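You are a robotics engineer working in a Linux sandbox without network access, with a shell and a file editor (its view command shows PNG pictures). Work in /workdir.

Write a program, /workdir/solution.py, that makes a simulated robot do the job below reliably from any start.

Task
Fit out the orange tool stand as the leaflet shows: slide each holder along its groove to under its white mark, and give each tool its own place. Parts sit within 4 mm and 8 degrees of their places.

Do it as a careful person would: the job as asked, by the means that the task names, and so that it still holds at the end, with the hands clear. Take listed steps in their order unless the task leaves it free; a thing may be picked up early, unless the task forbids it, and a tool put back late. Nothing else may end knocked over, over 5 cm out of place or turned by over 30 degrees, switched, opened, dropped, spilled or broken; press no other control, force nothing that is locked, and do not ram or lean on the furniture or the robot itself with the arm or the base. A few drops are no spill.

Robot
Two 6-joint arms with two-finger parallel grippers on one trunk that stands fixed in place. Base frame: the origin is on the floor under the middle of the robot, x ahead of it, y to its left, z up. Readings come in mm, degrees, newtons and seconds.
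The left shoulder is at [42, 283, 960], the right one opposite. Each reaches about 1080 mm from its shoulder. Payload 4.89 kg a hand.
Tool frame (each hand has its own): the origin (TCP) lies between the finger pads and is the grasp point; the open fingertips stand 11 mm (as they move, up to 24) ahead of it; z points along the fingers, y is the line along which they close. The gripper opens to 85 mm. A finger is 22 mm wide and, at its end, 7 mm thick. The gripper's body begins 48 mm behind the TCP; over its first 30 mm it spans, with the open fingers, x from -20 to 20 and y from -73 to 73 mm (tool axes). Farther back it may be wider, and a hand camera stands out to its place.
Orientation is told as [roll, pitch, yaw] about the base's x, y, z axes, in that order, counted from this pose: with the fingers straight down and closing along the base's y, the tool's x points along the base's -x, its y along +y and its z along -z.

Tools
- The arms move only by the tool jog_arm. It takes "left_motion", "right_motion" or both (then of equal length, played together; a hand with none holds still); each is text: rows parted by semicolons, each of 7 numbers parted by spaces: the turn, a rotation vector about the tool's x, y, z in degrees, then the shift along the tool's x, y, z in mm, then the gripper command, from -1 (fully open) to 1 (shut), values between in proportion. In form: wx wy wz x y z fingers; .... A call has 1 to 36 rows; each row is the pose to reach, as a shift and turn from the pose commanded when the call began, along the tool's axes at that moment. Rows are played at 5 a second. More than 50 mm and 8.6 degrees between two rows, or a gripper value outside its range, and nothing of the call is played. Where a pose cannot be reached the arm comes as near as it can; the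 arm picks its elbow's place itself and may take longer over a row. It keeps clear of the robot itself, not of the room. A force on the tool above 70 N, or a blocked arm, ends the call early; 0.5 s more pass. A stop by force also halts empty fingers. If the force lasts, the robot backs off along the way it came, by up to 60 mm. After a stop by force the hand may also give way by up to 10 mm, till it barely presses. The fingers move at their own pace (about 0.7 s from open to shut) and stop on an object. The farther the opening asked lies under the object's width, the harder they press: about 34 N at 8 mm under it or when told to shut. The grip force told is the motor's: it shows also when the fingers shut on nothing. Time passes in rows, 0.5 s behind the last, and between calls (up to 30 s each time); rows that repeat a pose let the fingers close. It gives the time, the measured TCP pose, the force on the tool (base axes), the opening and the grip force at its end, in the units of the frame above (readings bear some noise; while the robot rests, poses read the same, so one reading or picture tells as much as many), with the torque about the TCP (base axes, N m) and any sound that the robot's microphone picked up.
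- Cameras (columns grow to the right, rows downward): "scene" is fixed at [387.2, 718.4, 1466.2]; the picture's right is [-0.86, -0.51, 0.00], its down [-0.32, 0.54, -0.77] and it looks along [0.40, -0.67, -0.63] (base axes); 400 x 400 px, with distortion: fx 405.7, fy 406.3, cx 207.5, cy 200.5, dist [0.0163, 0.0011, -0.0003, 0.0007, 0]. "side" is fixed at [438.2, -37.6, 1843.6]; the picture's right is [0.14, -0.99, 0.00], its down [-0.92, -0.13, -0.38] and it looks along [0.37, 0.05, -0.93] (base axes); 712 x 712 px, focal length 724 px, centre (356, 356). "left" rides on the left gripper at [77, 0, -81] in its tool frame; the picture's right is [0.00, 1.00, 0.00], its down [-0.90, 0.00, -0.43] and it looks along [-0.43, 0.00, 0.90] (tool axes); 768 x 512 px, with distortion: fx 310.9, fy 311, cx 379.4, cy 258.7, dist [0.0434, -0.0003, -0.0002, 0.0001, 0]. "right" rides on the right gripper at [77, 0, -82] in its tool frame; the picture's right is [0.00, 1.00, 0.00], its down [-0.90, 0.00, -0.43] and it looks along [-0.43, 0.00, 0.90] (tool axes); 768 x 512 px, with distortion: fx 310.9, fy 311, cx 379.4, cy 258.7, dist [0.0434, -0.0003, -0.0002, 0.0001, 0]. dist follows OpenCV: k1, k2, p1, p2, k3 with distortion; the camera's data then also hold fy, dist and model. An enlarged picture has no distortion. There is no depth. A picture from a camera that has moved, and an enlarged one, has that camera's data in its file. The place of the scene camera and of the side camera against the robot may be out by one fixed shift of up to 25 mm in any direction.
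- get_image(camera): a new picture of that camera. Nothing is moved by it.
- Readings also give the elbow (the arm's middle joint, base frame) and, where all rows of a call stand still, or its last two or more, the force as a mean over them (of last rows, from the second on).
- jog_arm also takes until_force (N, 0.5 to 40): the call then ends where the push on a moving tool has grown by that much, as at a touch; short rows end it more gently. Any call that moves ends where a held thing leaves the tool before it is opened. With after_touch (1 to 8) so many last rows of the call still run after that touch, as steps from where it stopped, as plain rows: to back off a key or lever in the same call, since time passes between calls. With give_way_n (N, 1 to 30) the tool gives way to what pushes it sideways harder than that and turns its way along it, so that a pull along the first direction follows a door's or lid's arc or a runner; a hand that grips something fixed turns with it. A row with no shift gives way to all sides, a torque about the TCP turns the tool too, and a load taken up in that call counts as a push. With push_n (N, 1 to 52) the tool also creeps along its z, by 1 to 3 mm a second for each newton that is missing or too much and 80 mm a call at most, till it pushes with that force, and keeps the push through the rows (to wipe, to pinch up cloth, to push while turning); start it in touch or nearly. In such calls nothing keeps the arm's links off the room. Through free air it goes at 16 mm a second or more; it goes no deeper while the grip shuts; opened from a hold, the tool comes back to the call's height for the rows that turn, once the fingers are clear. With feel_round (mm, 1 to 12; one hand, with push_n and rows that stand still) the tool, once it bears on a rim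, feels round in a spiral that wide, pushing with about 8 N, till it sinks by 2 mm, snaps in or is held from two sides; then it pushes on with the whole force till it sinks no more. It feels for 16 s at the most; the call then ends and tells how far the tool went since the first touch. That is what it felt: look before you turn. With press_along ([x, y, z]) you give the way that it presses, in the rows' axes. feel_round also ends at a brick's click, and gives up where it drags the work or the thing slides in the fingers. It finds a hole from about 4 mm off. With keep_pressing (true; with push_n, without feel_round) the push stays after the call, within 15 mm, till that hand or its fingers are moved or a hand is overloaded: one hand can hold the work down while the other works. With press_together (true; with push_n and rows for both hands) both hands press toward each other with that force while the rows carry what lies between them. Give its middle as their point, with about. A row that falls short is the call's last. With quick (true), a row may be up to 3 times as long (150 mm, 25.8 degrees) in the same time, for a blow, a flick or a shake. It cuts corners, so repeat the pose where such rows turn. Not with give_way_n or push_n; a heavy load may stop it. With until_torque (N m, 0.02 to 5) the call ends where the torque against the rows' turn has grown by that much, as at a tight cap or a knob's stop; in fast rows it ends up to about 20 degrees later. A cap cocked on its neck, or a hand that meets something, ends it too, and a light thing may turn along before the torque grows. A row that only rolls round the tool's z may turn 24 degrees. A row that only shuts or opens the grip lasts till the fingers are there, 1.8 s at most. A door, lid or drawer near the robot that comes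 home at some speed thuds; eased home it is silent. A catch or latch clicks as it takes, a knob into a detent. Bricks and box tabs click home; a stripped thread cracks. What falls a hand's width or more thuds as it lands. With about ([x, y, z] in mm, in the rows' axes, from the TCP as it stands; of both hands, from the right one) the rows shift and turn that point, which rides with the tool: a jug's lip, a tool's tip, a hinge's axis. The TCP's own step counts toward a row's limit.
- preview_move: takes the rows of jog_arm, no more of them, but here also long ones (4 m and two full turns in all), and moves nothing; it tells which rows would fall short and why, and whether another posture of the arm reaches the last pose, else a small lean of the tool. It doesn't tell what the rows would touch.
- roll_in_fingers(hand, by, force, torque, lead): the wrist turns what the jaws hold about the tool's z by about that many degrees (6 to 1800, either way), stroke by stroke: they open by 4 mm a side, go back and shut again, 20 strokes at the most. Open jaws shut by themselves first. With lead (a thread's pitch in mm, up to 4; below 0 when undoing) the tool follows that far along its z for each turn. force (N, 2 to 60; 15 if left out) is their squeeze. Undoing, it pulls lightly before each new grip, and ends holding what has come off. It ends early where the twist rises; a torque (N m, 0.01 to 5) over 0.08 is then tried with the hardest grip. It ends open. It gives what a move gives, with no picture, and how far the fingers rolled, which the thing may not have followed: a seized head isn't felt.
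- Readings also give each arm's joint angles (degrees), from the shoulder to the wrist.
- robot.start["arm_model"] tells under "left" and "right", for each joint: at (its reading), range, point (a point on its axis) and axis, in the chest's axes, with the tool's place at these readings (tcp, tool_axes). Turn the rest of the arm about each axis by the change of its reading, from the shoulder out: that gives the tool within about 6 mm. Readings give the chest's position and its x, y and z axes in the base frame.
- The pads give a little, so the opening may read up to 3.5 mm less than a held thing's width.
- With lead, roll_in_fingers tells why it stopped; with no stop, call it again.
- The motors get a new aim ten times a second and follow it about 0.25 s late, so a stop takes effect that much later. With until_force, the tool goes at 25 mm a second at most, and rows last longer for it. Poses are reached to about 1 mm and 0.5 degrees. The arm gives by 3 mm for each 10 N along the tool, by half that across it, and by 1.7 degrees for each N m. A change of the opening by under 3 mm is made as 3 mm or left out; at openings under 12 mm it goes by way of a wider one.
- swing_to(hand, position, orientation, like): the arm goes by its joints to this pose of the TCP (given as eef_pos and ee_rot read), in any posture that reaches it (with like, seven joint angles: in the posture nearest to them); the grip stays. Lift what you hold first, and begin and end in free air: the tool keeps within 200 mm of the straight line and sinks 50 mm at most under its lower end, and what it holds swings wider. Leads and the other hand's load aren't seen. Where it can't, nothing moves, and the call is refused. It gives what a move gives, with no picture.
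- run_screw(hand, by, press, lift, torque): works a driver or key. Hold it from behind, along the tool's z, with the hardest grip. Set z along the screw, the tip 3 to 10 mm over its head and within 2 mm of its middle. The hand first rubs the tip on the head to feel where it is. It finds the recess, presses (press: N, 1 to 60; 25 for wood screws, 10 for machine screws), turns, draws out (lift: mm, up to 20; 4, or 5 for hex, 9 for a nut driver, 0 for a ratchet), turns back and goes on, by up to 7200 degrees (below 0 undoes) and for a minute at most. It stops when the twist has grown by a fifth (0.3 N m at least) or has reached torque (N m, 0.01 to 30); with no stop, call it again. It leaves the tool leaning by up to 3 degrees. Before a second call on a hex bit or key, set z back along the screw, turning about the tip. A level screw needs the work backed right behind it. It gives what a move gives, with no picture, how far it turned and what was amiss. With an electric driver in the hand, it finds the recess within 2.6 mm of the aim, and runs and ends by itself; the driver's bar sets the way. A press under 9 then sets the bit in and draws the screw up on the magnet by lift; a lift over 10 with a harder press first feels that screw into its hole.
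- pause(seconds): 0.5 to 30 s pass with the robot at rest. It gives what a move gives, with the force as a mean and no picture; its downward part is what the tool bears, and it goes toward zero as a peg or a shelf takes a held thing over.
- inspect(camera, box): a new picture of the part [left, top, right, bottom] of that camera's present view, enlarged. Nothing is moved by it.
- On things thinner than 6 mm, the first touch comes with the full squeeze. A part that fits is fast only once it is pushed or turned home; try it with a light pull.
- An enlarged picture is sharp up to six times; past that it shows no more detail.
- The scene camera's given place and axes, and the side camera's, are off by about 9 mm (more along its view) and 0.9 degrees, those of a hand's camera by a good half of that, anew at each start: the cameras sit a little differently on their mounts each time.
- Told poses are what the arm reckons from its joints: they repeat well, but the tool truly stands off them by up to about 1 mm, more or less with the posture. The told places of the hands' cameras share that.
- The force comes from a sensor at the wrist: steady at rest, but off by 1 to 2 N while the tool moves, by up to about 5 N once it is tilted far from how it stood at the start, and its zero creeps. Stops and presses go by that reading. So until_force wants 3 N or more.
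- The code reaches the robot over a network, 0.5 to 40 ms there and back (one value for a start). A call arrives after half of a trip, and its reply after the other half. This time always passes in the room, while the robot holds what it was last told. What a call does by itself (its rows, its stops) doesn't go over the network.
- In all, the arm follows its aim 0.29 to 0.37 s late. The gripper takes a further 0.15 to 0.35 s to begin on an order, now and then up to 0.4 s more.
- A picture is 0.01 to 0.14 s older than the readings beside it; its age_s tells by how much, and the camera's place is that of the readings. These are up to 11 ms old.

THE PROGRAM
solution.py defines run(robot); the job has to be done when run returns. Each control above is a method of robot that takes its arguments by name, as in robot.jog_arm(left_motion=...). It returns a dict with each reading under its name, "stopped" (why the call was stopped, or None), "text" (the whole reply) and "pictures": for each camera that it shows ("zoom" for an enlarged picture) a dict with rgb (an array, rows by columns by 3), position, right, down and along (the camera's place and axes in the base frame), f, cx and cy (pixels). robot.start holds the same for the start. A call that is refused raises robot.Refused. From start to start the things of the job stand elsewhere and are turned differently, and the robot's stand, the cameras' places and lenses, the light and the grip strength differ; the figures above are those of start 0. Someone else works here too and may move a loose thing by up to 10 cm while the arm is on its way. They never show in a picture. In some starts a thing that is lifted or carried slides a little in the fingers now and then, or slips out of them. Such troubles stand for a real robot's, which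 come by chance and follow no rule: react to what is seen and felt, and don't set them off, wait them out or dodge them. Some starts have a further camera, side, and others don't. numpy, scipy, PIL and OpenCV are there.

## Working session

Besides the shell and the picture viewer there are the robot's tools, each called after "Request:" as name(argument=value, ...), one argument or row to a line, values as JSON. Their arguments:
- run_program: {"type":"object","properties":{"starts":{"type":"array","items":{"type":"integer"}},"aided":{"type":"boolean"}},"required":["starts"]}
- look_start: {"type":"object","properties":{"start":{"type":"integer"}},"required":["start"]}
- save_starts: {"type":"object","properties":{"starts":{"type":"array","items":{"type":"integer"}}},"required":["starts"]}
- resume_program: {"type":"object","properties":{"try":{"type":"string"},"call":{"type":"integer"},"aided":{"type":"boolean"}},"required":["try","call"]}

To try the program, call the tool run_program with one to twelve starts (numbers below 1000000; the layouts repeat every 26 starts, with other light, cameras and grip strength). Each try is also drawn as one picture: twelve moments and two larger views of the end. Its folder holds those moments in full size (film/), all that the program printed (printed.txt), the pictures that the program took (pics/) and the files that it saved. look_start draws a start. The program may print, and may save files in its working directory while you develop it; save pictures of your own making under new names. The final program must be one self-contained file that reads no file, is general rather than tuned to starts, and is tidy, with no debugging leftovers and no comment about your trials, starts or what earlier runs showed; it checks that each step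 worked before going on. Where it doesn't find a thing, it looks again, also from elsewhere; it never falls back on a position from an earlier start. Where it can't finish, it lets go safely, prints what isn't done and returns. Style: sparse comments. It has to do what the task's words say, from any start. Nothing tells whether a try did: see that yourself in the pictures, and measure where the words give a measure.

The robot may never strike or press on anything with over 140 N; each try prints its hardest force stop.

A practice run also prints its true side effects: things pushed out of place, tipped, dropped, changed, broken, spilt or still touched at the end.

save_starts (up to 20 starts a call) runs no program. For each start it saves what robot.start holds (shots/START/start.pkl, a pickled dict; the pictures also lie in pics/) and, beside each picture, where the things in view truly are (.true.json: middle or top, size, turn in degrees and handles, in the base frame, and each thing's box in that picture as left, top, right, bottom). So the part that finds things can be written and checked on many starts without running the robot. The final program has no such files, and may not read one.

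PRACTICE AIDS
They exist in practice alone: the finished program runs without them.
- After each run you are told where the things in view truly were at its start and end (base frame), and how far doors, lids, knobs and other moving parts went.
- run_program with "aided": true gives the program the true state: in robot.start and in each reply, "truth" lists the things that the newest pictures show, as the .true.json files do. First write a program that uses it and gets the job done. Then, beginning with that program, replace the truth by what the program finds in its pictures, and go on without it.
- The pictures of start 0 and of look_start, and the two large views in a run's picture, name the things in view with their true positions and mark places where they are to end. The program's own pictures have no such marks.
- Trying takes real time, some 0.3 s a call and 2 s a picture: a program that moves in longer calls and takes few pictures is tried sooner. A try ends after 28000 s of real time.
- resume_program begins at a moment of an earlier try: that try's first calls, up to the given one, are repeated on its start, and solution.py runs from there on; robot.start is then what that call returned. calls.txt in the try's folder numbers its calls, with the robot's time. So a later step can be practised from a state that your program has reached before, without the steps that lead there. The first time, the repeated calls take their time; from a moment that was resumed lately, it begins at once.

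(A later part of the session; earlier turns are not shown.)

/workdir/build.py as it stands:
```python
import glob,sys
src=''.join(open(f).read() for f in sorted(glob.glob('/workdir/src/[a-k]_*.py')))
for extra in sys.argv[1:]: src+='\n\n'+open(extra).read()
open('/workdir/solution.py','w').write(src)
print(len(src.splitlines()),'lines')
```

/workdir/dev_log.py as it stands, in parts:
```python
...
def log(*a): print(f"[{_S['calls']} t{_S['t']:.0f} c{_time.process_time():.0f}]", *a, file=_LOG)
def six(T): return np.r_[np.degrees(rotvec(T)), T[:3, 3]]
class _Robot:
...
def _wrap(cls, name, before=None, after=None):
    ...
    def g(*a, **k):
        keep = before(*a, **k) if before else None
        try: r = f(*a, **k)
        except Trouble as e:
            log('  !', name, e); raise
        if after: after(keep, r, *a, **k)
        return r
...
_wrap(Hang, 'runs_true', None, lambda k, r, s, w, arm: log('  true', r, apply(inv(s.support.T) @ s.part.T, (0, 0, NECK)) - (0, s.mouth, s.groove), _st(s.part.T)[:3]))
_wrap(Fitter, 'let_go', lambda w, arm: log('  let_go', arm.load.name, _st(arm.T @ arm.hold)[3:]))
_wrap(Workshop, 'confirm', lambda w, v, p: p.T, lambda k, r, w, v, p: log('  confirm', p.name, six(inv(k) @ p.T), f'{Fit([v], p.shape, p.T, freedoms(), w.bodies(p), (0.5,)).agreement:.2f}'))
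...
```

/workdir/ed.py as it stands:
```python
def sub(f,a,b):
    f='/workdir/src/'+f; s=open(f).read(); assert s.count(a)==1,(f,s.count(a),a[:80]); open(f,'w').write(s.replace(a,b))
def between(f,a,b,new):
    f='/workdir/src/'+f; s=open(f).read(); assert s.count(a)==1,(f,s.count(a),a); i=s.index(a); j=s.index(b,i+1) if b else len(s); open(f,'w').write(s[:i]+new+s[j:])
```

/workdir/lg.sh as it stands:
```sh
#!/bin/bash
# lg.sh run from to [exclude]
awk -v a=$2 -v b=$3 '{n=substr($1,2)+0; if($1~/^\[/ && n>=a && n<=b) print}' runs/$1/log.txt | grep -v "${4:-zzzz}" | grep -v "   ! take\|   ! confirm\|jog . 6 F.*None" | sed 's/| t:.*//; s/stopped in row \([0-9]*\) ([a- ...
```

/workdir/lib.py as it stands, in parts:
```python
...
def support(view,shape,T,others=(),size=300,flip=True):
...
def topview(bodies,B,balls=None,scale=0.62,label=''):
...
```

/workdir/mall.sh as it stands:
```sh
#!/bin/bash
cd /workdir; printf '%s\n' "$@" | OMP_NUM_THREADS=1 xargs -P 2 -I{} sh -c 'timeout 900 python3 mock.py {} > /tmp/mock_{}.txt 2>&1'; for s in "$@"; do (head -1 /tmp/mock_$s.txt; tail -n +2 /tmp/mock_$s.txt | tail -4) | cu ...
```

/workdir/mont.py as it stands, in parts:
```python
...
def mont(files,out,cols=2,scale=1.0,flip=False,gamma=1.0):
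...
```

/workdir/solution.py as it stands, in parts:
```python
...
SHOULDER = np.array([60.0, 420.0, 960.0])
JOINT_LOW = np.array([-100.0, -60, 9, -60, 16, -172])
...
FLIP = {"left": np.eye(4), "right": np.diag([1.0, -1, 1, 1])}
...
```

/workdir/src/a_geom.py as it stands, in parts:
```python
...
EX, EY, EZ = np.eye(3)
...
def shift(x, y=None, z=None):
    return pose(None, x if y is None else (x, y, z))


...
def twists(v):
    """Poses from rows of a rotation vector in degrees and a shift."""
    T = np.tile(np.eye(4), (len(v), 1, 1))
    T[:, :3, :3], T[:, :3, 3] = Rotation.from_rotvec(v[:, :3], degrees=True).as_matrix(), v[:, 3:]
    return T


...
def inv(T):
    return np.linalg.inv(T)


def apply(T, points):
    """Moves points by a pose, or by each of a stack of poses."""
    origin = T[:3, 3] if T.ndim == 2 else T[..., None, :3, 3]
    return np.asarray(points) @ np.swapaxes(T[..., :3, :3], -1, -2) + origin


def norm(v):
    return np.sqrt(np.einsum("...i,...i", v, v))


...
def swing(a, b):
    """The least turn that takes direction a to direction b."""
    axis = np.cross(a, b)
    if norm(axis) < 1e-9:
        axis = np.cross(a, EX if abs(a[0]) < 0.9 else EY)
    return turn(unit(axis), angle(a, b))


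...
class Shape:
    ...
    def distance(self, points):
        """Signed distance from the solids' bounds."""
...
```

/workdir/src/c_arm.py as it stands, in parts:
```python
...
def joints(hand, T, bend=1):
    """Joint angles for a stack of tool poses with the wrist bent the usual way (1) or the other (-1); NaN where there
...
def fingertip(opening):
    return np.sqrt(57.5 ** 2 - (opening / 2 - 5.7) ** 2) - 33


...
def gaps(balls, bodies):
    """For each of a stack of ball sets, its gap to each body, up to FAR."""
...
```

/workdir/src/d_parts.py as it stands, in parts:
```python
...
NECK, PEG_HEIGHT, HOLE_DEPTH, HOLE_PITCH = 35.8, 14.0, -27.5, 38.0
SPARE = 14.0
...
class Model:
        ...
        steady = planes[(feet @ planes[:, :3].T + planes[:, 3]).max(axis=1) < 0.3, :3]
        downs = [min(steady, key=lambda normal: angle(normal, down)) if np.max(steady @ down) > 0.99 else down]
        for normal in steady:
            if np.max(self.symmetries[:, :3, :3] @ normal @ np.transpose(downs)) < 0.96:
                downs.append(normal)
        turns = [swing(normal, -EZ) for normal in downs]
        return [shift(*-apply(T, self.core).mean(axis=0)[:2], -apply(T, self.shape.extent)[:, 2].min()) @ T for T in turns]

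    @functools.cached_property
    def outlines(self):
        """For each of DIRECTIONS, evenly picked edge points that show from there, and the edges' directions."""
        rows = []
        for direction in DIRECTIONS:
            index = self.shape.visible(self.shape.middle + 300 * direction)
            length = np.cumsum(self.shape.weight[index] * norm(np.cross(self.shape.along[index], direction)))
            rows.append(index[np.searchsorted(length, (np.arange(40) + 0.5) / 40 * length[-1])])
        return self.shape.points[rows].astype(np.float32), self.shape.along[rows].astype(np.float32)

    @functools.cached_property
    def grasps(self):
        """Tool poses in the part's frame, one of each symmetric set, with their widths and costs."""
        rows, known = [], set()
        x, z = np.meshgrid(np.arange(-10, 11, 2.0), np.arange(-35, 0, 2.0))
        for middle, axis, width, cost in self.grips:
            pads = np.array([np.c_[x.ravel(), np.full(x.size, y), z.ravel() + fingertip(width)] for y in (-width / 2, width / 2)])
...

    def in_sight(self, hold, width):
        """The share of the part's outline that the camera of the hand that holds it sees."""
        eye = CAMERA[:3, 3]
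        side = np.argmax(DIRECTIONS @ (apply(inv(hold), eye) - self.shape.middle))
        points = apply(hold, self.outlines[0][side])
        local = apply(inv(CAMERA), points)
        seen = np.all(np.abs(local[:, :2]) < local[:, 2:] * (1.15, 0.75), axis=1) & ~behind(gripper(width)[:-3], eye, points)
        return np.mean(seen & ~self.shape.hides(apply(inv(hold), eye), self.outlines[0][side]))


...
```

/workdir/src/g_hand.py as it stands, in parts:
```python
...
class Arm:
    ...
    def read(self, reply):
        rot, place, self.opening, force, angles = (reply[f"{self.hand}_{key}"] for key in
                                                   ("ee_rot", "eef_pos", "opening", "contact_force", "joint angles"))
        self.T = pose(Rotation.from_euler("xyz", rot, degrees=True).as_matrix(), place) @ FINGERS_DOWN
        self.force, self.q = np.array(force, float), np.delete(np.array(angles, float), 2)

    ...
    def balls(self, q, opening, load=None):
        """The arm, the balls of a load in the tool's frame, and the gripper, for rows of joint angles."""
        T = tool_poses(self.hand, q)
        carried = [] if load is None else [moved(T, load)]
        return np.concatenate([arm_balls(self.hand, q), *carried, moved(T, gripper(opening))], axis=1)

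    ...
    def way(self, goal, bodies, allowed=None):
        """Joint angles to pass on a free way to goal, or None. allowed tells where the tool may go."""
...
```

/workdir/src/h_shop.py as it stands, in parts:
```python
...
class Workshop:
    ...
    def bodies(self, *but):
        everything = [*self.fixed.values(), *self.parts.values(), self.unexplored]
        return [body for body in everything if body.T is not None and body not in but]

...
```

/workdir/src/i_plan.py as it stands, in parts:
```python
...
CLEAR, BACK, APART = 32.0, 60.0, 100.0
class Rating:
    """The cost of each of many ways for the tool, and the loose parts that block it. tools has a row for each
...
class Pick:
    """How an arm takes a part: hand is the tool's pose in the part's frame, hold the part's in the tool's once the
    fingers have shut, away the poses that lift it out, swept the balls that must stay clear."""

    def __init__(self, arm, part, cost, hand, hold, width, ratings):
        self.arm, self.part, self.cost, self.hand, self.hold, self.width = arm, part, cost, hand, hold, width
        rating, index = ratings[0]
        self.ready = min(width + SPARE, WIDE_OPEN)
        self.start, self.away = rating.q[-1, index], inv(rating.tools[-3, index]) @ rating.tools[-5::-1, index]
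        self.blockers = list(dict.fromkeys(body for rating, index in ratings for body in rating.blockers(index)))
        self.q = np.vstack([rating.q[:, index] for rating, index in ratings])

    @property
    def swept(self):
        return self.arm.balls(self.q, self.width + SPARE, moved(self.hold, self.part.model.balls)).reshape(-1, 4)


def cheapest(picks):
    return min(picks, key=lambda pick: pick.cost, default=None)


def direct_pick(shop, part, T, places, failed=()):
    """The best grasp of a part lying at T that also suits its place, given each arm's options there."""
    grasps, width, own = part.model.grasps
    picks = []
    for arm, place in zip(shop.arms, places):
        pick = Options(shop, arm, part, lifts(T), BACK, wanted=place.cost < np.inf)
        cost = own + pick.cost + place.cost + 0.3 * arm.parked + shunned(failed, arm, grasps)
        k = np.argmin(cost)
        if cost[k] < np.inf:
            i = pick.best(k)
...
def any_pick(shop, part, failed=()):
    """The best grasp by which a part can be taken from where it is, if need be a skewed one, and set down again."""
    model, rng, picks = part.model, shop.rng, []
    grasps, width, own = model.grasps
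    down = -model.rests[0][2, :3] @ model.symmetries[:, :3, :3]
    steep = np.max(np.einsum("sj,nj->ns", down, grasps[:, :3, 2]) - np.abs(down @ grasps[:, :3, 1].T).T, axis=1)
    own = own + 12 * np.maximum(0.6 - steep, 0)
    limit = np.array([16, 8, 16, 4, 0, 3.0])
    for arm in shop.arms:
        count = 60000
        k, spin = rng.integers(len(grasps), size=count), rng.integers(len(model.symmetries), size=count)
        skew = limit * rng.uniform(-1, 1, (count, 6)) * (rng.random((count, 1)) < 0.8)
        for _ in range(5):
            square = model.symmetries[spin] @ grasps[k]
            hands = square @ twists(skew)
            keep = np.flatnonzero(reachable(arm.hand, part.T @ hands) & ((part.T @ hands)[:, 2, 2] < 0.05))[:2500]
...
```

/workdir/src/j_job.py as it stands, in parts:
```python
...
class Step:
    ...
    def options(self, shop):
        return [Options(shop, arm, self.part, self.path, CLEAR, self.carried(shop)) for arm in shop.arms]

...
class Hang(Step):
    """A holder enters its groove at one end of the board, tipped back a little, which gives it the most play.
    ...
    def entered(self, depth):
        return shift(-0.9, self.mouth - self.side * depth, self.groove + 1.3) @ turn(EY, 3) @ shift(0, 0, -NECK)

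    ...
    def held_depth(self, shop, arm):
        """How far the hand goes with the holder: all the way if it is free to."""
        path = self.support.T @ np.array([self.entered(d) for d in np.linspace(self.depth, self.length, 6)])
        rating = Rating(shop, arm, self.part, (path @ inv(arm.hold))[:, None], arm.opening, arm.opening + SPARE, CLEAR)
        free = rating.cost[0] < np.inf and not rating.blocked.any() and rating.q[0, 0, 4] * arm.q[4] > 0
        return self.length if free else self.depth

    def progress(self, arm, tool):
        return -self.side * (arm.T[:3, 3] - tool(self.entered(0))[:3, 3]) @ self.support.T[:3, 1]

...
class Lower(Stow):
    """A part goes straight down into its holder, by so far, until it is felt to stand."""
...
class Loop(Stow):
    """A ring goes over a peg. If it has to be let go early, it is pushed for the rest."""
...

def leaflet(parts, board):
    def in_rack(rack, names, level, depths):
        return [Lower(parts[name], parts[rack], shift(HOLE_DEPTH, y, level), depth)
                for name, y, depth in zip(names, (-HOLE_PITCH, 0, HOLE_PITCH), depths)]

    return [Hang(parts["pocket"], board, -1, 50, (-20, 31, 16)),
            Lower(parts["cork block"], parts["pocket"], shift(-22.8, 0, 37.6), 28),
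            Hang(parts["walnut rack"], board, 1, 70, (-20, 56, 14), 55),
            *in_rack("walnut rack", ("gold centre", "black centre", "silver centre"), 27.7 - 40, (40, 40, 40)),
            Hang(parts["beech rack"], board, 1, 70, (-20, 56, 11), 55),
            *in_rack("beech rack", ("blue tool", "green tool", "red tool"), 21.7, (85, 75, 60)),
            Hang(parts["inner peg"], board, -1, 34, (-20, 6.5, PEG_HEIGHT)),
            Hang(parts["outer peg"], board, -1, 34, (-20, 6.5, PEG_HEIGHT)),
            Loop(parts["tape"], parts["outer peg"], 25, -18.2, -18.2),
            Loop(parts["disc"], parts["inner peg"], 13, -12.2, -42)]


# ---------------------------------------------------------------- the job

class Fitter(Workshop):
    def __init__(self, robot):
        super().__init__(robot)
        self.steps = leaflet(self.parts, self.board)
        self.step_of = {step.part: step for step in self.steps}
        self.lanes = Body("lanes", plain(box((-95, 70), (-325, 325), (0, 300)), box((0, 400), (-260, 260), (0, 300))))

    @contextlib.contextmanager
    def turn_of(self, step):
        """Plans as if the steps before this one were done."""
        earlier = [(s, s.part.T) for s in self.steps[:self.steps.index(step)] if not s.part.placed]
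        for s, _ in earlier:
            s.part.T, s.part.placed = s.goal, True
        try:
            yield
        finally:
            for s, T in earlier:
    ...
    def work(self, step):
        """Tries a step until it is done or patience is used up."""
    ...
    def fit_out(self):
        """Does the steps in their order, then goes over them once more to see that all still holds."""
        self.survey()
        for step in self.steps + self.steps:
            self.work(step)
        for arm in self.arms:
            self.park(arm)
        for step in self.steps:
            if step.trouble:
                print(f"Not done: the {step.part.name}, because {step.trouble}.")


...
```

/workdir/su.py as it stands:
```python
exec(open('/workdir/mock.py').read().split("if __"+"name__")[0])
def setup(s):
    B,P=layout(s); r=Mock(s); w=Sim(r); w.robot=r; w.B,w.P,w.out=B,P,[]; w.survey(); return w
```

```bash
cd /workdir; cat > t22.py <<'E'
exec(open('/workdir/su.py').read())
ims=[]
for s in map(int,sys.argv[1:]):
    w=setup(s); im=topview(w.bodies(),w.B,None,0.62,f'{s} {six(w.B)[2:5].round()}')
    for side in (1,-1):
        p=apply(inv(w.B),(60,420*side,0)); c=(int((600-p[1])*.62),int((260-p[0])*.62)); cv2.circle(im,c,int(927*.62),(0,160,0) if side>0 else (200,0,200),1)
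    ims.append(im)
    out=[]
    for n,p in w.parts.items():
        k=any_pick(w,p)
        if k is None or k.cost>8: out.append(f'{n} {apply(inv(w.B),p.middle).round()} {None if k is None else (k.arm.hand,round(k.cost),[b.name for b in k.blockers])}')
    print(s,out)
mont(ims,'/tmp/m.png',2)
E
python3 t22.py 15 24 25 1 5 9 20 18
```

```text
15 ['gold centre [-78. 344.  37.] None']
24 ["gold centre [154. 204.  37.] ('right', 10, [])", 'walnut rack [ 68. 276.  26.] None']
25 []
1 ['silver centre [92. 55. 40.] None']
5 ['silver centre [ 35. 169.  40.] None']
9 ['silver centre [76. 86. 40.] None']
20 ['pocket [  58. -131.   26.] None']
18 []
```

View /tmp/m.png

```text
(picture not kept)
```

```bash
cd /workdir; cat > t23.py <<'E'
exec(open('/workdir/su.py').read())
from scipy.optimize import differential_evolution as de
JOINT_LOW[2]=5
def best(w,part,arm,bend,middle,axis,width,lim,spare=8):
    fixed=list(w.fixed.values())
    def hands(x):
        x=x.T; n=len(x); Z=np.zeros(n)
        tw=lambda *c: twists(np.stack(c,axis=1))
        return part.T@tw(Z,Z,x[:,0],Z,Z,Z)@shift(middle)@swing(EY,axis)@tw(Z,x[:,1],Z,Z,Z,Z)@tw(Z,Z,180*(x[:,2]>0),Z,Z,Z)@tw(x[:,3],Z,x[:,4],x[:,5],Z,x[:,6]-fingertip(width))
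    def f(x):
        T=hands(x); q=joints(arm.hand,T,bend); ok=~np.isnan(q[:,0])
        wr=(FLIP[arm.hand]@T)[:,:3,3]-242*(FLIP[arm.hand]@T)[:,:3,2]-SHOULDER
        c=200+norm(wr)/10
        if ok.any():
            b=arm.balls(q[ok],width+spare); g=gaps(b,fixed).min(axis=1)
            own=(part.shape.distance(apply(inv(part.T),b[:,33:,:3]))-b[:,33:,3]).min(axis=1)
            c[ok]=-np.minimum(g,own*4)
        return c
    r=de(f,[(-180,180) if part.model.round else (0,1e-6),(-180,180),(-1,1),(-lim,lim),(-lim,lim),(-6,6),(1,14)],vectorized=True,updating='deferred',popsize=60,maxiter=120,polish=False,seed=1,tol=0,mutation=(0.3,0.9),strategy='rand1bin',recombination=0.9)
    T=hands(r.x[:,None]); q=joints(arm.hand,T,bend)
    lim=fixed[np.argmin(gaps(arm.balls(q,width+spare),fixed))].name if r.fun<150 else ''
    return round(-r.fun,1),lim,(inv(w.B)@T)[0,:3,2].round(2),r.x[3:].round(),q[0].round()
for s,name,hand in ((15,'gold centre','right'),(24,'walnut rack','right'),(9,'silver centre','left'),(9,'silver centre','right'),(5,'silver centre','left'),(20,'pocket','right')):
    w=setup(s); part=w.parts[name]; arm=getattr(w,hand)
    for middle,axis,width,c in part.model.grips:
        if axis is EZ or (name=='walnut rack' and abs(middle[1])==47): continue
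        for lim in (3,20): print(s,name,hand,middle,width,lim,*best(w,part,arm,1,middle,axis,width,lim),flush=True)
E
timeout 570 python3 t23.py
```

```text
15 gold centre right (0, 0, 63) 24.8 3 -6.2 shelf [-0.58  0.29 -0.76] [ 2. -3. -5.  1.] [ -1.  81.  17. 118.  54. 122.]
15 gold centre right (0, 0, 63) 24.8 20 -6.8 posts [-0.58  0.29 -0.76] [ 5. -1. -2.  2.] [ -1.  81.  17. 119.  54. 127.]
15 gold centre right (0, 0, 24) 13.2 3 -16.1 posts [-0.56  0.33 -0.76] [ 0. -0.  5.  1.] [ -1.  83.  20. 126.  56. 128.]
15 gold centre right (0, 0, 24) 13.2 20 -16.2 posts [-0.54  0.33 -0.77] [  3. -15.   1.   1.] [ -1.  82.  20. 126.  57. -71.]
24 walnut rack right (-23.6, -51, 13.85) 44 3 -38.3 board [-0.15  0.92 -0.36] [ 3. -2.  6.  3.] [-11. 100.   5. 152.  32. 140.]
24 walnut rack right (-23.6, -51, 13.85) 44 20 -38.2 board [-0.22  0.75 -0.63] [-8.  8.  2.  1.] [-10.  93.   5. 120.  43. -47.]
24 walnut rack right (-23.6, 51, 13.85) 44 3 -19.0 board [ 0.02  0.12 -0.99] [ 2. -2.  6.  1.] [ -5.  83.   8.  96.  85. -57.]
24 walnut rack right (-23.6, 51, 13.85) 44 20 -19.1 board [ 0.02  0.12 -0.99] [-2. 11. -6.  1.] [ -5.  83.   8.  96.  85. 135.]
24 walnut rack right (-0.8, 0, 40) 70 3 -12.3 board [ 0.91  0.08 -0.4 ] [ 1. -3. -6.  7.] [ 10.  87.  31. 173. 135.  23.]
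24 walnut rack right (-0.8, 0, 40) 70 20 -10.0 board [ 0.74 -0.2  -0.64] [ 16. -20.  -1.   2.] [ 11.  90.   7. 118. 136.  27.]
24 walnut rack right (-18.85, 0, 25.7) 53.5 3 -30.2 board [ 0.02  0.29 -0.96] [-3.  2. -6.  1.] [ -4.  85.   6. 103.  78. 128.]
24 walnut rack right (-18.85, 0, 25.7) 53.5 20 -29.2 board [ 0.11  0.23 -0.97] [7. 0. 5. 1.] [ -2.  84.   7. 105.  84. -52.]
9 silver centre left (0, 0, 52) 24 3 -2.9 posts [-0.08 -0.79 -0.61] [ 3. -2. -5.  1.] [-1. 87.  5. 84. 38. 79.]
9 silver centre left (0, 0, 52) 24 20 0.6 board [-0.06 -0.75 -0.66] [-6. 19. -0. 11.] [   1.   84.   10.   90.   42. -121.]
9 silver centre left (0, 0, 24) 13.2 3 -2.0 board [-0.07 -0.75 -0.65] [ 3.  2. -6.  2.] [-0. 88.  5. 87. 41. 77.]
9 silver centre left (0, 0, 24) 13.2 20 -0.8 posts [-0.07 -0.76 -0.65] [-6.  6.  5.  5.] [  -0.   89.    5.   88.   41. -110.]
9 silver centre right (0, 0, 52) 24 3 -13.5 board [ 0.94  0.02 -0.33] [-1.  3. -5.  3.] [ 28.  88.  30. 186. 116.  13.]
9 silver centre right (0, 0, 52) 24 20 -13.6 board [ 0.94 -0.01 -0.35] [-12.  -6.   1.   4.] [ 29.  89.  27. 183. 117.  10.]
9 silver centre right (0, 0, 24) 13.2 3 -15.9 board [ 0.85  0.03 -0.52] [ 1. -2.  6.  2.] [ 28.  84.  36. 175. 112.  12.]
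9 silver centre right (0, 0, 24) 13.2 20 -15.9 board [ 0.85  0.09 -0.52] [-0.  6.  6.  2.] [ 26.  82.  39. 179. 107.  17.]
5 silver centre left (0, 0, 52) 24 3 -13.6 board [ 0.33 -0.9  -0.27] [3. 2. 6. 9.] [-15.  74.  54. 145.  17. 105.]
5 silver centre left (0, 0, 52) 24 20 -11.8 board [ 0.48 -0.79 -0.38] [-13.  18.   3.   1.] [-14.  70.  64. 169.  28. 116.]
5 silver centre left (0, 0, 24) 13.2 3 -13.8 board [ 0.33 -0.88 -0.33] [1. 3. 2. 7.] [-15.  75.  54. 145.  20. 103.]
5 silver centre left (0, 0, 24) 13.2 20 -13.5 board [ 0.52 -0.68 -0.52] [ 7. 18.  4.  4.] [-12.  68.  66. 169.  39. 109.]
20 pocket right (-25, 0, 18) 62 3 -15.8 board [ 0.81 -0.15 -0.56] [-2.  0.  6.  1.] [ 19.  73.  60. 185. 114.  19.]
20 pocket right (-25, 0, 18) 62 20 -14.7 board [ 0.88  0.07 -0.48] [-16.  14.  -5.   2.] [ 16.  73.  64. 198. 100.  28.]
20 pocket right (-21.8, 0, 15) 43.6 3 -16.2 board [ 0.02  0.15 -0.99] [ 1. -1.  1.  5.] [ 11.  84.   5.  92.  82. 112.]
20 pocket right (-21.8, 0, 15) 43.6 20 -15.3 board [ 0.04  0.96 -0.28] [10. -4.  4.  2.] [ -3.  81.  39. 116.  16.  86.]
20 pocket right (-17.85, 0, 30) 51.5 3 -15.6 board [ 0.16  0.94 -0.28] [ 3. -3. -4.  1.] [ -3.  80.  47. 149.  18. 111.]
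20 pocket right (-17.85, 0, 30) 51.5 20 -14.2 board [ 0.09  0.96 -0.27] [ 7. -4.  0.  2.] [ -3.  79.  44. 131.  16.  97.]
```

```bash
cd /workdir; ls runs/002_start0/pics runs/004_start0/pics | head -40; ls pics | head
```

```text
runs/002_start0/pics:
000_left.json
000_left.png
000_right.json
000_right.png
000_scene.json
000_scene.png
000_side.json
000_side.png
001_zoom.json
001_zoom.png
002_zoom.json
002_zoom.png
003_zoom.json
003_zoom.png
004_zoom.json
004_zoom.png
005_zoom.json
005_zoom.png
006_zoom.json
006_zoom.png
007_zoom.json
007_zoom.png
008_zoom.json
008_zoom.png
009_zoom.json
009_zoom.png
010_zoom.json
010_zoom.png

runs/004_start0/pics:
000_left.json
000_left.png
000_right.json
000_right.png
000_scene.json
000_scene.png
000_side.json
000_side.png
002_right.json
```

```bash
cd /workdir; python3 - <<'E'
import cv2,glob
from mont import mont
mont([cv2.resize(cv2.imread(f),(260,200)) for f in sorted(glob.glob('runs/002_start0/pics/*zoom.png'))],'/tmp/m.png',5)
print([cv2.imread(f).shape for f in sorted(glob.glob('runs/002_start0/pics/*zoom.png'))])
E
```

```text
[(712, 712, 3), (712, 712, 3), (712, 712, 3), (712, 712, 3), (712, 712, 3), (712, 712, 3), (712, 712, 3), (712, 712, 3), (712, 712, 3), (712, 712, 3)]
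```

View /tmp/m.png

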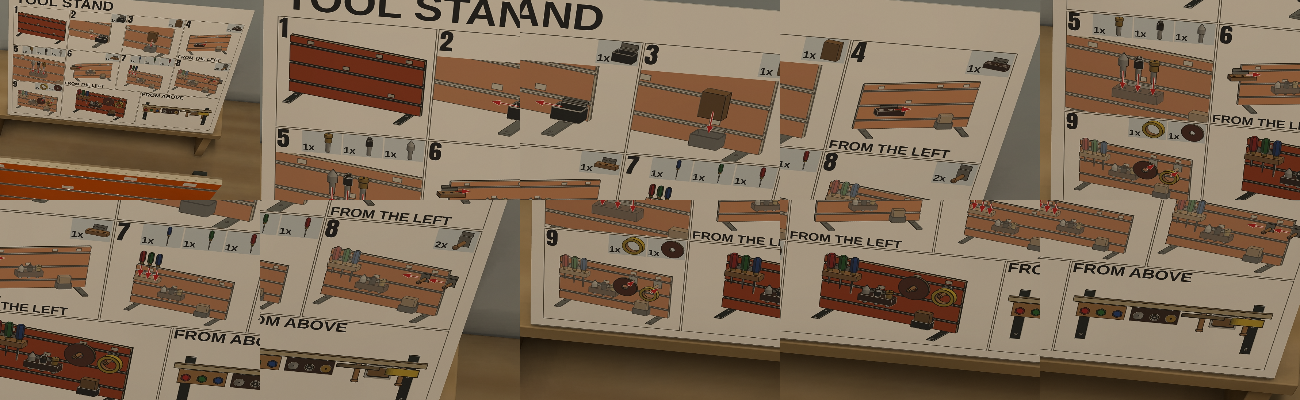

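```bash
cd /workdir; python3 - <<'E'
from ed import *
between('j_job.py','''    return [Hang(parts["pocket"]''','''# ---------------------------------------------------------------- the job''','''    return [[Hang(parts["pocket"], board, -1, 50, (-20, 31, 16))],
            [Lower(parts["cork block"], parts["pocket"], shift(-22.8, 0, 37.6), 28)],
            [Hang(parts["walnut rack"], board, 1, 70, (-20, 56, 14), 55)],
            in_rack("walnut rack", ("gold centre", "black centre", "silver centre"), 27.7 - 40, (40, 40, 40)),
            [Hang(parts["beech rack"], board, 1, 70, (-20, 56, 11), 55)],
            in_rack("beech rack", ("blue tool", "green tool", "red tool"), 21.7, (85, 75, 60)),
            [Hang(parts[peg], board, -1, 34, (-20, 6.5, PEG_HEIGHT)) for peg in ("inner peg", "outer peg")],
            [Loop(parts["tape"], parts["outer peg"], 25, -18.2, -18.2), Loop(parts["disc"], parts["inner peg"], 13, -12.2, -42)]]


''')
sub('j_job.py','''def leaflet(parts, board):
''','''def leaflet(parts, board):
    """The leaflet's panels, each with its steps."""
''')
sub('j_job.py','''        self.steps = leaflet(self.parts, self.board)
        self.step_of = {step.part: step for step in self.steps}
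''','''        self.panels = leaflet(self.parts, self.board)
        self.step_of = {step.part: step for step in self.steps}
''')
sub('j_job.py','''    @contextlib.contextmanager
''','''    @property
    def steps(self):
        return sum(self.panels, [])

    def arrange(self, panel):
        """Fills a rack from its other end if the hands get at it much better that way."""
        costs = []
        for _ in range(2):
            panel.reverse()
            costs.append(0)
            for step in panel:
                with self.turn_of(step):
                    costs[-1] += min(np.min(step.part.model.lifting_costs + place.cost) for place in step.options(self))
        if costs[0] + 3 < costs[1]:
            panel.reverse()

    @contextlib.contextmanager
''')
sub('j_job.py','''        for step in self.steps + self.steps:
            self.work(step)
''','''        for panel in self.panels:
            if len(panel) == 3:
                self.arrange(panel)
            for step in panel:
                self.work(step)
        for step in self.steps:
            self.work(step)
''')
sub('i_plan.py','''    grasps, width, own = model.grasps
    down = -model.rests[0][2, :3] @ model.symmetries[:, :3, :3]
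    steep = np.max(np.einsum("sj,nj->ns", down, grasps[:, :3, 2]) - np.abs(down @ grasps[:, :3, 1].T).T, axis=1)
    own = own + 12 * np.maximum(0.6 - steep, 0)
''','''    (grasps, width, _), own = model.grasps, model.lifting_costs
''')
sub('d_parts.py','''    def in_sight(self''','''    @functools.cached_property
    def lifting_costs(self):
        """The grasps' costs, raised for those that do not come from above when the part rests as usual."""
        grasps, _, own = self.grasps
        down = -self.rests[0][2, :3] @ self.symmetries[:, :3, :3]
        steep = np.max(grasps[:, :3, 2] @ down.T - np.abs(grasps[:, :3, 1] @ down.T), axis=1)
        return own + 12 * np.maximum(0.6 - steep, 0)

    def in_sight(self''')
E
cat > t24.py <<'E'
exec(open('/workdir/su.py').read())
w=setup(15); step=w.step_of[w.parts['walnut rack']]; part=step.part
T,width,own=part.model.grasps
with w.turn_of(step):
  for n in ('silver centre','blue tool','green tool'): w.parts[n].T=None
  for depth in (40,55,100,140,230):
    step.way=np.array([shift(-35,0,20)@step.entered(-10),step.entered(-10)]+[step.entered(d) for d in np.linspace(0,depth,int(depth/40)+2)])
    for arm,o in zip(w.arms,step.options(w)):
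        k=np.argsort(o.cost+own)[:4]
        print(depth,arm.hand,(o.cost<np.inf).sum(),[(round(o.cost[j]+own[j],1),T[j,:3,3].round().tolist(),T[j,:3,2].round(2).tolist()) for j in k[:2] if o.cost[j]<np.inf])
        if o.cost[k[0]]<np.inf and depth in(55,230): print(o.rating.q[:,o.best(k[0])].round()[[0,1,-4,-1]])
E
python3 t24.py; ./mall.sh 25 24
```

```text
40 left 13 [(np.float64(6.5), [-46.0, -60.0, 14.0], [0.71, 0.71, -0.0]), (np.float64(6.6), [-40.0, -61.0, 14.0], [0.5, 0.87, -0.0])]
40 right 0 []
55 left 13 [(np.float64(6.5), [-46.0, -60.0, 14.0], [0.71, 0.71, -0.0]), (np.float64(6.6), [-40.0, -61.0, 14.0], [0.5, 0.87, -0.0])]
[[ 20.  73.  34.  14. -65. -93.]
 [ 23.  79.  24.  10. -68. -93.]
 [ 24.  67.  49.  23. -70. -93.]
 [ 24.  62.  59.  28. -69. -93.]]
55 right 0 []
100 left 13 [(np.float64(6.5), [-46.0, -60.0, 14.0], [0.71, 0.71, -0.0]), (np.float64(6.6), [-40.0, -61.0, 14.0], [0.5, 0.87, -0.0])]
100 right 0 []
140 left 13 [(np.float64(6.6), [-46.0, -60.0, 14.0], [0.71, 0.71, -0.0]), (np.float64(6.7), [-46.0, -60.0, 14.0], [0.71, 0.71, -0.0])]
140 right 0 []
230 left 10 [(np.float64(14.8), [-46.0, -60.0, 14.0], [0.71, 0.71, -0.0]), (np.float64(14.9), [-44.0, -58.0, 14.0], [0.71, 0.71, -0.0])]
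[[ 20.  73.  34.  14. -65.  87.]
 [ 23.  79.  24.  10. -68.  87.]
 [ 31.  50.  84.  42. -77.  87.]
 [ 31.  47.  91.  46. -76.  87.]]
230 right 0 []
25 79s sim562 calls275 cork:l1 >[-222 -223] pocket:l3 cork:l2 walnut:r1 H:l36 H:r16 f gold:r6 >[-199 -224] gold:r2 black:r5 silver:r5 beech:r4 H:l37 H:r15 push red:r3 green:r4 blue:r4 inner:r4 outer:r4 tape:r3 disc:r2 push  LEFT []
24 52s sim354 calls169 pocket:r5 cork:r3 ?walnut rack is out of reach? ?walnut rack is out of reach? beech:r1 H:l34 H:r13 red:r2 green:r7 f blue:r3 inner:r4 outer:r4 tape:r2 disc:r2 push ?e is no way to take the walnut rack ? ?e is no way to take the walnut rack ? !! there is no way to take the walnut rack to its place.  LEFT ['gold centre', 'walnut rack', 'black centre', 'silver centre']
```

```bash
cd /workdir; python3 - <<'E'
from ed import *
between('j_job.py','    def held_depth(self','    def progress(self','''    def held_depth(self, shop, arm):
        """How far the hand goes with the holder: as far as it is free to."""
        depths = np.linspace(self.depth, self.length, 9)
        paths = self.support.T @ np.array([[self.entered(d) for d in row] for row in np.linspace(self.depth, depths, 6)])
        rating = Rating(shop, arm, self.part, paths @ inv(arm.hold), arm.opening, arm.opening + SPARE, CLEAR)
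        free = (rating.cost < rating.cost[0] + 2) & ~rating.blocked.any(axis=1) & (rating.q[0, :, 4] * arm.q[4] > 0)
        return depths[free].max(initial=self.depth)

''')
E
./mall.sh 15 0; python3 build.py dev_log.py
```

```text
15 84s sim553 calls260 pocket:l6 cork:l2 silver:r1 >[-222 -229] walnut:l2 H:r42 H:l16 f push ?gold centre is out of reach? ?gold centre is out of reach? black:l5 silver:r7 beech:r4 H:l17 f red:l2 green:l5 >[-187 -330] green:l3 blue:l4 inner:l4 outer:l4 tape:l2 disc:l2 push ?gold centre is out of reach? ?gold centre is out of reach? !! the gold centre is out of reach.  LEFT ['gold centre']
0 52s sim529 calls257 cork:r1 >[ 114 -391] outer:l3 >[-224   76] pocket:r3 cork:r2 walnut:l2 push gold:l2 black:l5 silver:l4 beech:l1 >[-193  366] beech:l2 push blue:l2 green:l4 red:l4 inner:r5 outer:r4 tape:r2 disc:r2 push  LEFT []
2191 lines
```

Request:
run_program(
  starts=[25,13],
)

```text
start 25: the program crashed; ended at 307 s after 132 calls; force stops 0; side effects: ts block is still touched; picture: runs/022_start25/film.png
truly, at the start (base frame, mm): beech tool rack middle [942.0, -536.0, 766.0], turned 29.0 degrees; walnut centre rack middle [927.0, -343.0, 766.0], turned 98.0 degrees; slatwall peg middle [632.0, -254.0, 763.0], turned 176.0 degrees; slatwall peg middle [543.0, -302.0, 763.0], turned -152.0 degrees; black slatwall pocket middle [282.0, -261.0, 766.0], turned 163.0 degrees; red bradawl middle [685.0, -388.0, 751.0], turned -180.0 degrees; green scriber middle [825.0, -365.0, 751.0], turned -168.0 degrees; blue file middle [749.0, -332.0, 751.0], turned 180.0 degrees; silver cone centre middle [1101.0, -250.0, 780.0], turned 164.0 degrees; black cup centre middle [925.0, -251.0, 779.0], turned -37.0 degrees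; gold ring centre middle [1056.0, -593.0, 777.0], turned 140.0 degrees; small sanding disc middle [285.0, -383.0, 795.0], turned -180.0 degrees; yellow tape roll middle [413.0, -590.0, 752.0], turned 99.0 degrees; small cork block middle [374.0, -254.0, 754.0], turned -95.0 degrees; leaflet middle [648.0, -774.0, 1003.0], turned -180.0 degrees
truly, at the end (base frame, mm): beech tool rack middle [942.0, -536.0, 766.0], turned 29.0 degrees; walnut centre rack middle [442.0, -333.0, 951.0], turned -41.0 degrees; slatwall peg middle [632.0, -254.0, 763.0], turned 176.0 degrees; slatwall peg middle [543.0, -302.0, 763.0], turned -152.0 degrees; black slatwall pocket middle [526.0, -459.0, 777.0], turned -180.0 degrees; red bradawl middle [685.0, -388.0, 751.0], turned -180.0 degrees; green scriber middle [825.0, -365.0, 751.0], turned -168.0 degrees; blue file middle [749.0, -332.0, 751.0], turned 180.0 degrees; silver cone centre middle [1101.0, -250.0, 780.0], turned 164.0 degrees; black cup centre middle [925.0, -251.0, 779.0], turned -37.0 degrees; gold ring centre middle [1056.0, -593.0, 777.0], turned 140.0 degrees; small sanding disc middle [285.0, -386.0, 796.0], turned -180.0 degrees; yellow tape roll middle [413.0, -590.0, 752.0], turned 99.0 degrees; small cork block middle [526.0, -456.0, 789.0], turned -180.0 degrees; leaflet middle [648.0, -774.0, 1003.0], turned -180.0 degrees
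Traceback (most recent call last):
  File "solution.py", line 2188, in run
    try: _run(_Robot(robot))
         ~~~~^^^^^^^^^^^^^^^
  File "solution.py", line 2125, in run
    Fitter(robot).fit_out()
    ~~~~~~~~~~~~~~~~~~~~~^^
  File "solution.py", line 2113, in fit_out
    self.work(step)
    ~~~~~~~~~^^^^^^
  File "solution.py", line 2098, in work
    self.do(step)
    ~~~~~~~^^^^^^
  File "solution.py", line 2152, in g
    try: r = f(*a, **k)
             ~^^^^^^^^^
  File "solution.py", line 2065, in do
    arm = self.fetch(step)
  File "solution.py", line 1980, in fetch
    return self.hand_over(pick.arm, places)
           ~~~~~~~~~~~~~~^^^^^^^^^^^^^^^^^^
  File "solution.py", line 1941, in hand_over
    self.let_go(giver, APART)
    ~~~~~~~~~~~^^^^^^^^^^^^^^
  File "solution.py", line 2151, in g
    keep = before(*a, **k) if before else None
           ~~~~~~^^^^^^^^^
TypeError: <lambda>() takes 2 positional arguments but 3 were given

start 13: the program crashed; ended at 519 s after 248 calls; force stops 0; side effects: ts rack is still touched; picture: runs/022_start13/film.png
truly, at the start (base frame, mm): beech tool rack middle [857.0, 346.0, 766.0], turned -82.0 degrees; walnut centre rack middle [767.0, 262.0, 766.0], turned 91.0 degrees; slatwall peg middle [771.0, -86.0, 763.0], turned -76.0 degrees; slatwall peg middle [830.0, -158.0, 763.0], turned -92.0 degrees; black slatwall pocket middle [935.0, -170.0, 766.0], turned 27.0 degrees; red bradawl middle [829.0, -20.0, 751.0], turned -86.0 degrees; green scriber middle [813.0, 133.0, 751.0], turned -112.0 degrees; blue file middle [797.0, 45.0, 751.0], turned -87.0 degrees; silver cone centre middle [893.0, -98.0, 780.0], turned 122.0 degrees; black cup centre middle [874.0, 225.0, 779.0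], turned 141.0 degrees; gold ring centre middle [1029.0, 204.0, 777.0], turned -160.0 degrees; small sanding disc middle [883.0, -415.0, 795.0], turned -90.0 degrees; yellow tape roll middle [790.0, -262.0, 752.0], turned -117.0 degrees; small cork block middle [950.0, -307.0, 754.0], turned 30.0 degrees
truly, at the end (base frame, mm): beech tool rack middle [810.0, 189.0, 862.0], turned -73.0 degrees; walnut centre rack middle [959.0, -16.0, 855.0], turned -90.0 degrees; slatwall peg middle [771.0, -86.0, 763.0], turned -76.0 degrees; slatwall peg middle [830.0, -158.0, 763.0], turned -92.0 degrees; black slatwall pocket middle [959.0, -175.0, 777.0], turned -90.0 degrees; red bradawl middle [829.0, -20.0, 751.0], turned -86.0 degrees; green scriber middle [813.0, 133.0, 751.0], turned -112.0 degrees; blue file middle [797.0, 45.0, 751.0], turned -87.0 degrees; silver cone centre middle [950.0, 21.0, 857.0], turned 126.0 degrees; black cup centre middle [950.0, -15.0, 857.0], turned 74.0 degrees; gold ring centre middle [950.0, -54.0, 855.0], turned -98.0 degrees; small sanding disc middle [883.0, -415.0, 795.0], turned -90.0 degrees; yellow tape roll middle [790.0, -262.0, 752.0], turned -117.0 degrees; small cork block middle [958.0, -175.0, 789.0], turned 91.0 degrees; walnut segment middle [818.0, 464.0, 751.0], turned -91.0 degrees; walnut segment middle [760.0, 464.0, 751.0], turned -87.0 degrees
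Traceback (most recent call last):
  File "solution.py", line 2188, in run
    try: _run(_Robot(robot))
         ~~~~^^^^^^^^^^^^^^^
  File "solution.py", line 2125, in run
    Fitter(robot).fit_out()
    ~~~~~~~~~~~~~~~~~~~~~^^
  File "solution.py", line 2113, in fit_out
    self.work(step)
    ~~~~~~~~~^^^^^^
  File "solution.py", line 2098, in work
    self.do(step)
    ~~~~~~~^^^^^^
  File "solution.py", line 2152, in g
    try: r = f(*a, **k)
             ~^^^^^^^^^
  File "solution.py", line 2065, in do
    arm = self.fetch(step)
  File "solution.py", line 1980, in fetch
    return self.hand_over(pick.arm, places)
           ~~~~~~~~~~~~~~^^^^^^^^^^^^^^^^^^
  File "solution.py", line 1941, in hand_over
    self.let_go(giver, APART)
    ~~~~~~~~~~~^^^^^^^^^^^^^^
  File "solution.py", line 2151, in g
    keep = before(*a, **k) if before else None
           ~~~~~~^^^^^^^^^
TypeError: <lambda>() takes 2 positional arguments but 3 were given
```

```bash
cd /workdir; sed -i "s/_wrap(Fitter, 'let_go', lambda w, arm: /_wrap(Fitter, 'let_go', lambda w, arm, *a: /" dev_log.py; cat >> dev_log.py <<'E'
_wrap(None, 'handover', None, lambda k, r, w, g, p: log(' handover', g.hand, r[0], f'cost {r[1].cost:.1f}', r[1].hand[:3, 3], r[1].hand[:3, 2], r[1].start, r[2]))
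_wrap(Fitter, 'grasp', None, lambda k, r, w, p: log('  grasped', p.arm.hand, p.arm.opening, p.arm.force))
E
python3 build.py dev_log.py; ./lg.sh 022_start25 0 200 "look\|find " | cut -c1-130 | tail -62; grep -A16 survey runs/022_start25/log.txt | head -1; cat runs/022_start25/calls.txt | sed -n '118,132p' | cut -c1-100
```

```text
2193 lines
[48 hold [-0.17 -1.77 0.01 0.24 -0.08 1.06] 1 0.75 best 0.75/127
[49 jog l 5 F [0.2 -0.1 0.1] op 50.0 None
[50 jog l 3 F [0. -0.1 1.2] op 50.0 stop 13
[50 let_go cork block [-221.3 -224.8 16.45]
[52 put cork block [424.31 -257.26 753.08] [100.03 -42.7 100.03 -221.28 -225.16 14. ]
[52 take pocket left cost 1.9 w 62.0 z [-0.14 -0.48 -0.87] x [0.25 0.83 -0.5 ]
[55 confirm pocket [0.13 -1.39 0.1 2.74 0.95 0.41] 0.71
[62 held 62.0 [-0.9 -0.9 -1.7]
[62 bring
[63 at z [-0. -0.45 -0.89] x [-0.01 0.89 -0.45]
[64 hold [3.6 8.35 1.11 3.28 0.46 -5.06] 1 0.59 best 0.59/182
[64 board [1.44 -0.39 1.52] 0.56/192
[65 jog l 6 F [3.7 -1.4 1.4] op 64.0 stop 2
[66 hold [-0.08 3.75 0.19 -0.49 -0.05 2.02] 1 0.79 best 0.79/181
[66 board [1.22 -0.41 1.86] 0.56/194
[69 feel [63.6 0.3 -0.4] 13 s [-1.3 -2. -1. ]
[70 hold [0.26 -2.11 -0.08 1.19 0.25 -3.68] 1 0.69 best 0.69/155
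[70 board [0.82 -0.63 1.87] 0.55/166
[70 true True [-4.09 60.99 6.64] [-0.21 0.52 0.03]
[71 hold [-0.14 -0.17 -0.26 -1.89 0.02 1.68] 1 0.66 best 0.66/155
[71 board [0.82 -0.55 1.88] 0.54/166
[72 jog l 12 F [-1.1 -1.1 -1.2] op 63.5 None
[72 let_go pocket [-1.58 -124.43 19.83]
[76 board [0.47 -0.54 1.72] 0.51/336
[76 holder pocket 0.9 1 0.71 best 0.71/160
[76 check pocket [0. 0.88 0. ] [0.88 0. ] 0.71/160
[76 DO cork block
[76 take cork block left cost 1.6 w 50 z [-0.51 -0.49 -0.71] x [-0.51 -0.49 0.71]
[78 confirm cork block [0.04 1.14 0.04 0.06 -0.45 -1.01] 0.75
[85 held 50.0 [-0.1 -1.3 -1.7]
[85 bring
[86 at z [0.01 -0.73 -0.69] x [-0. 0.69 -0.73]
[87 hold [-2.33 8.15 -0.44 -2.07 -0.78 -1.49] 1 0.69 best 0.69/136
[87 board [0.63 0.58 1.69] 0.47/460
[87 holder pocket 0.5 14 0.60 best 0.60/102
[90 jog l 3 F [-1. -1.9 -0.2] op 50.0 stop 5
[92 hold [0.97 -4.97 -0.14 2.28 0.22 0.19] 1 0.77 best 0.77/136
[92 board [0.92 0.89 1.95] 0.50/420
[92 holder pocket 0.3 14 0.63 best 0.63/132
[95 jog l 3 F [-0.8 -1.6 0.2] op 50.0 stop 8
[97 hold [1.03 -3.24 0.58 2.08 0.31 -0.29] 1 0.77 best 0.77/142
[97 board [0.72 0.85 1.78] 0.50/446
[97 holder pocket 0.4 14 0.63 best 0.63/129
[100 jog l 3 F [-0.8 -1.7 0.4] op 50.0 stop 8
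[102 hold [0.06 3.05 -0.09 -1.81 0.04 -0.01] 1 0.79 best 0.79/140
[102 board [0.9 0.97 1.8 ] 0.49/459
[102 holder pocket 0.3 14 0.55 best 0.55/108
[105 jog l 3 F [-0.7 -1.3 -0.9] op 50.0 None
[106 jog l 5 F [-1. 0.4 -1.6] op 50.0 None
[107 jog l 3 F [-0.7 -0.8 -1.6] op 50.0 stop 6
[107 let_go cork block [-25.17 -123.63 52.34]
[111 board [0.87 0.56 1.4 ] 0.45/473
[111 holder pocket 0.3 14 0.65 best 0.65/99
[111 check cork block [-0.36 0.3 -0.51] [0.69 2.3 ] 0.79/86
[111 DO walnut rack
[111 take walnut rack right cost 1.8 w 44.0 z [0.04 -0.26 -0.97] x [-0.14 0.96 -0.26]
[114 confirm walnut rack [0.06 -0.2 -0.07 0.19 0.51 -0.17] 0.66
[121 held 44.0 [0.2 -0.5 -1.5]
[122 hold [-0.25 -0.22 -0.87 -0.97 -0.16 1.21] 1 0.73 best 0.73/158
[125 hold [0.06 0.17 0.07 0.51 0.27 -0.84] 1 0.65 best 0.65/159
[132 Traceback (most recent call last):
[132 end
[35 t102 c47] survey [  -0.     -0.    -89.9   649.86 -478.14  739.1 ] [  0.53   0.19  -0.42   0.87  -3.12 -11.46] [ 0.39  0.09  0.17 -0.78 -1.55  3.44] 
118 276.8 s jog_arm
119 278.3 s jog_arm
120 279.6 s jog_arm
121 281.5 s jog_arm
122 281.5 s inspect
123 288.7 s jog_arm
124 292.0 s jog_arm
125 292.1 s inspect
126 296.9 s jog_arm
127 299.6 s jog_arm
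128 300.9 s jog_arm
129 302.0 s jog_arm
130 303.1 s jog_arm
131 305.8 s jog_arm
132 307.3 s jog_arm
```

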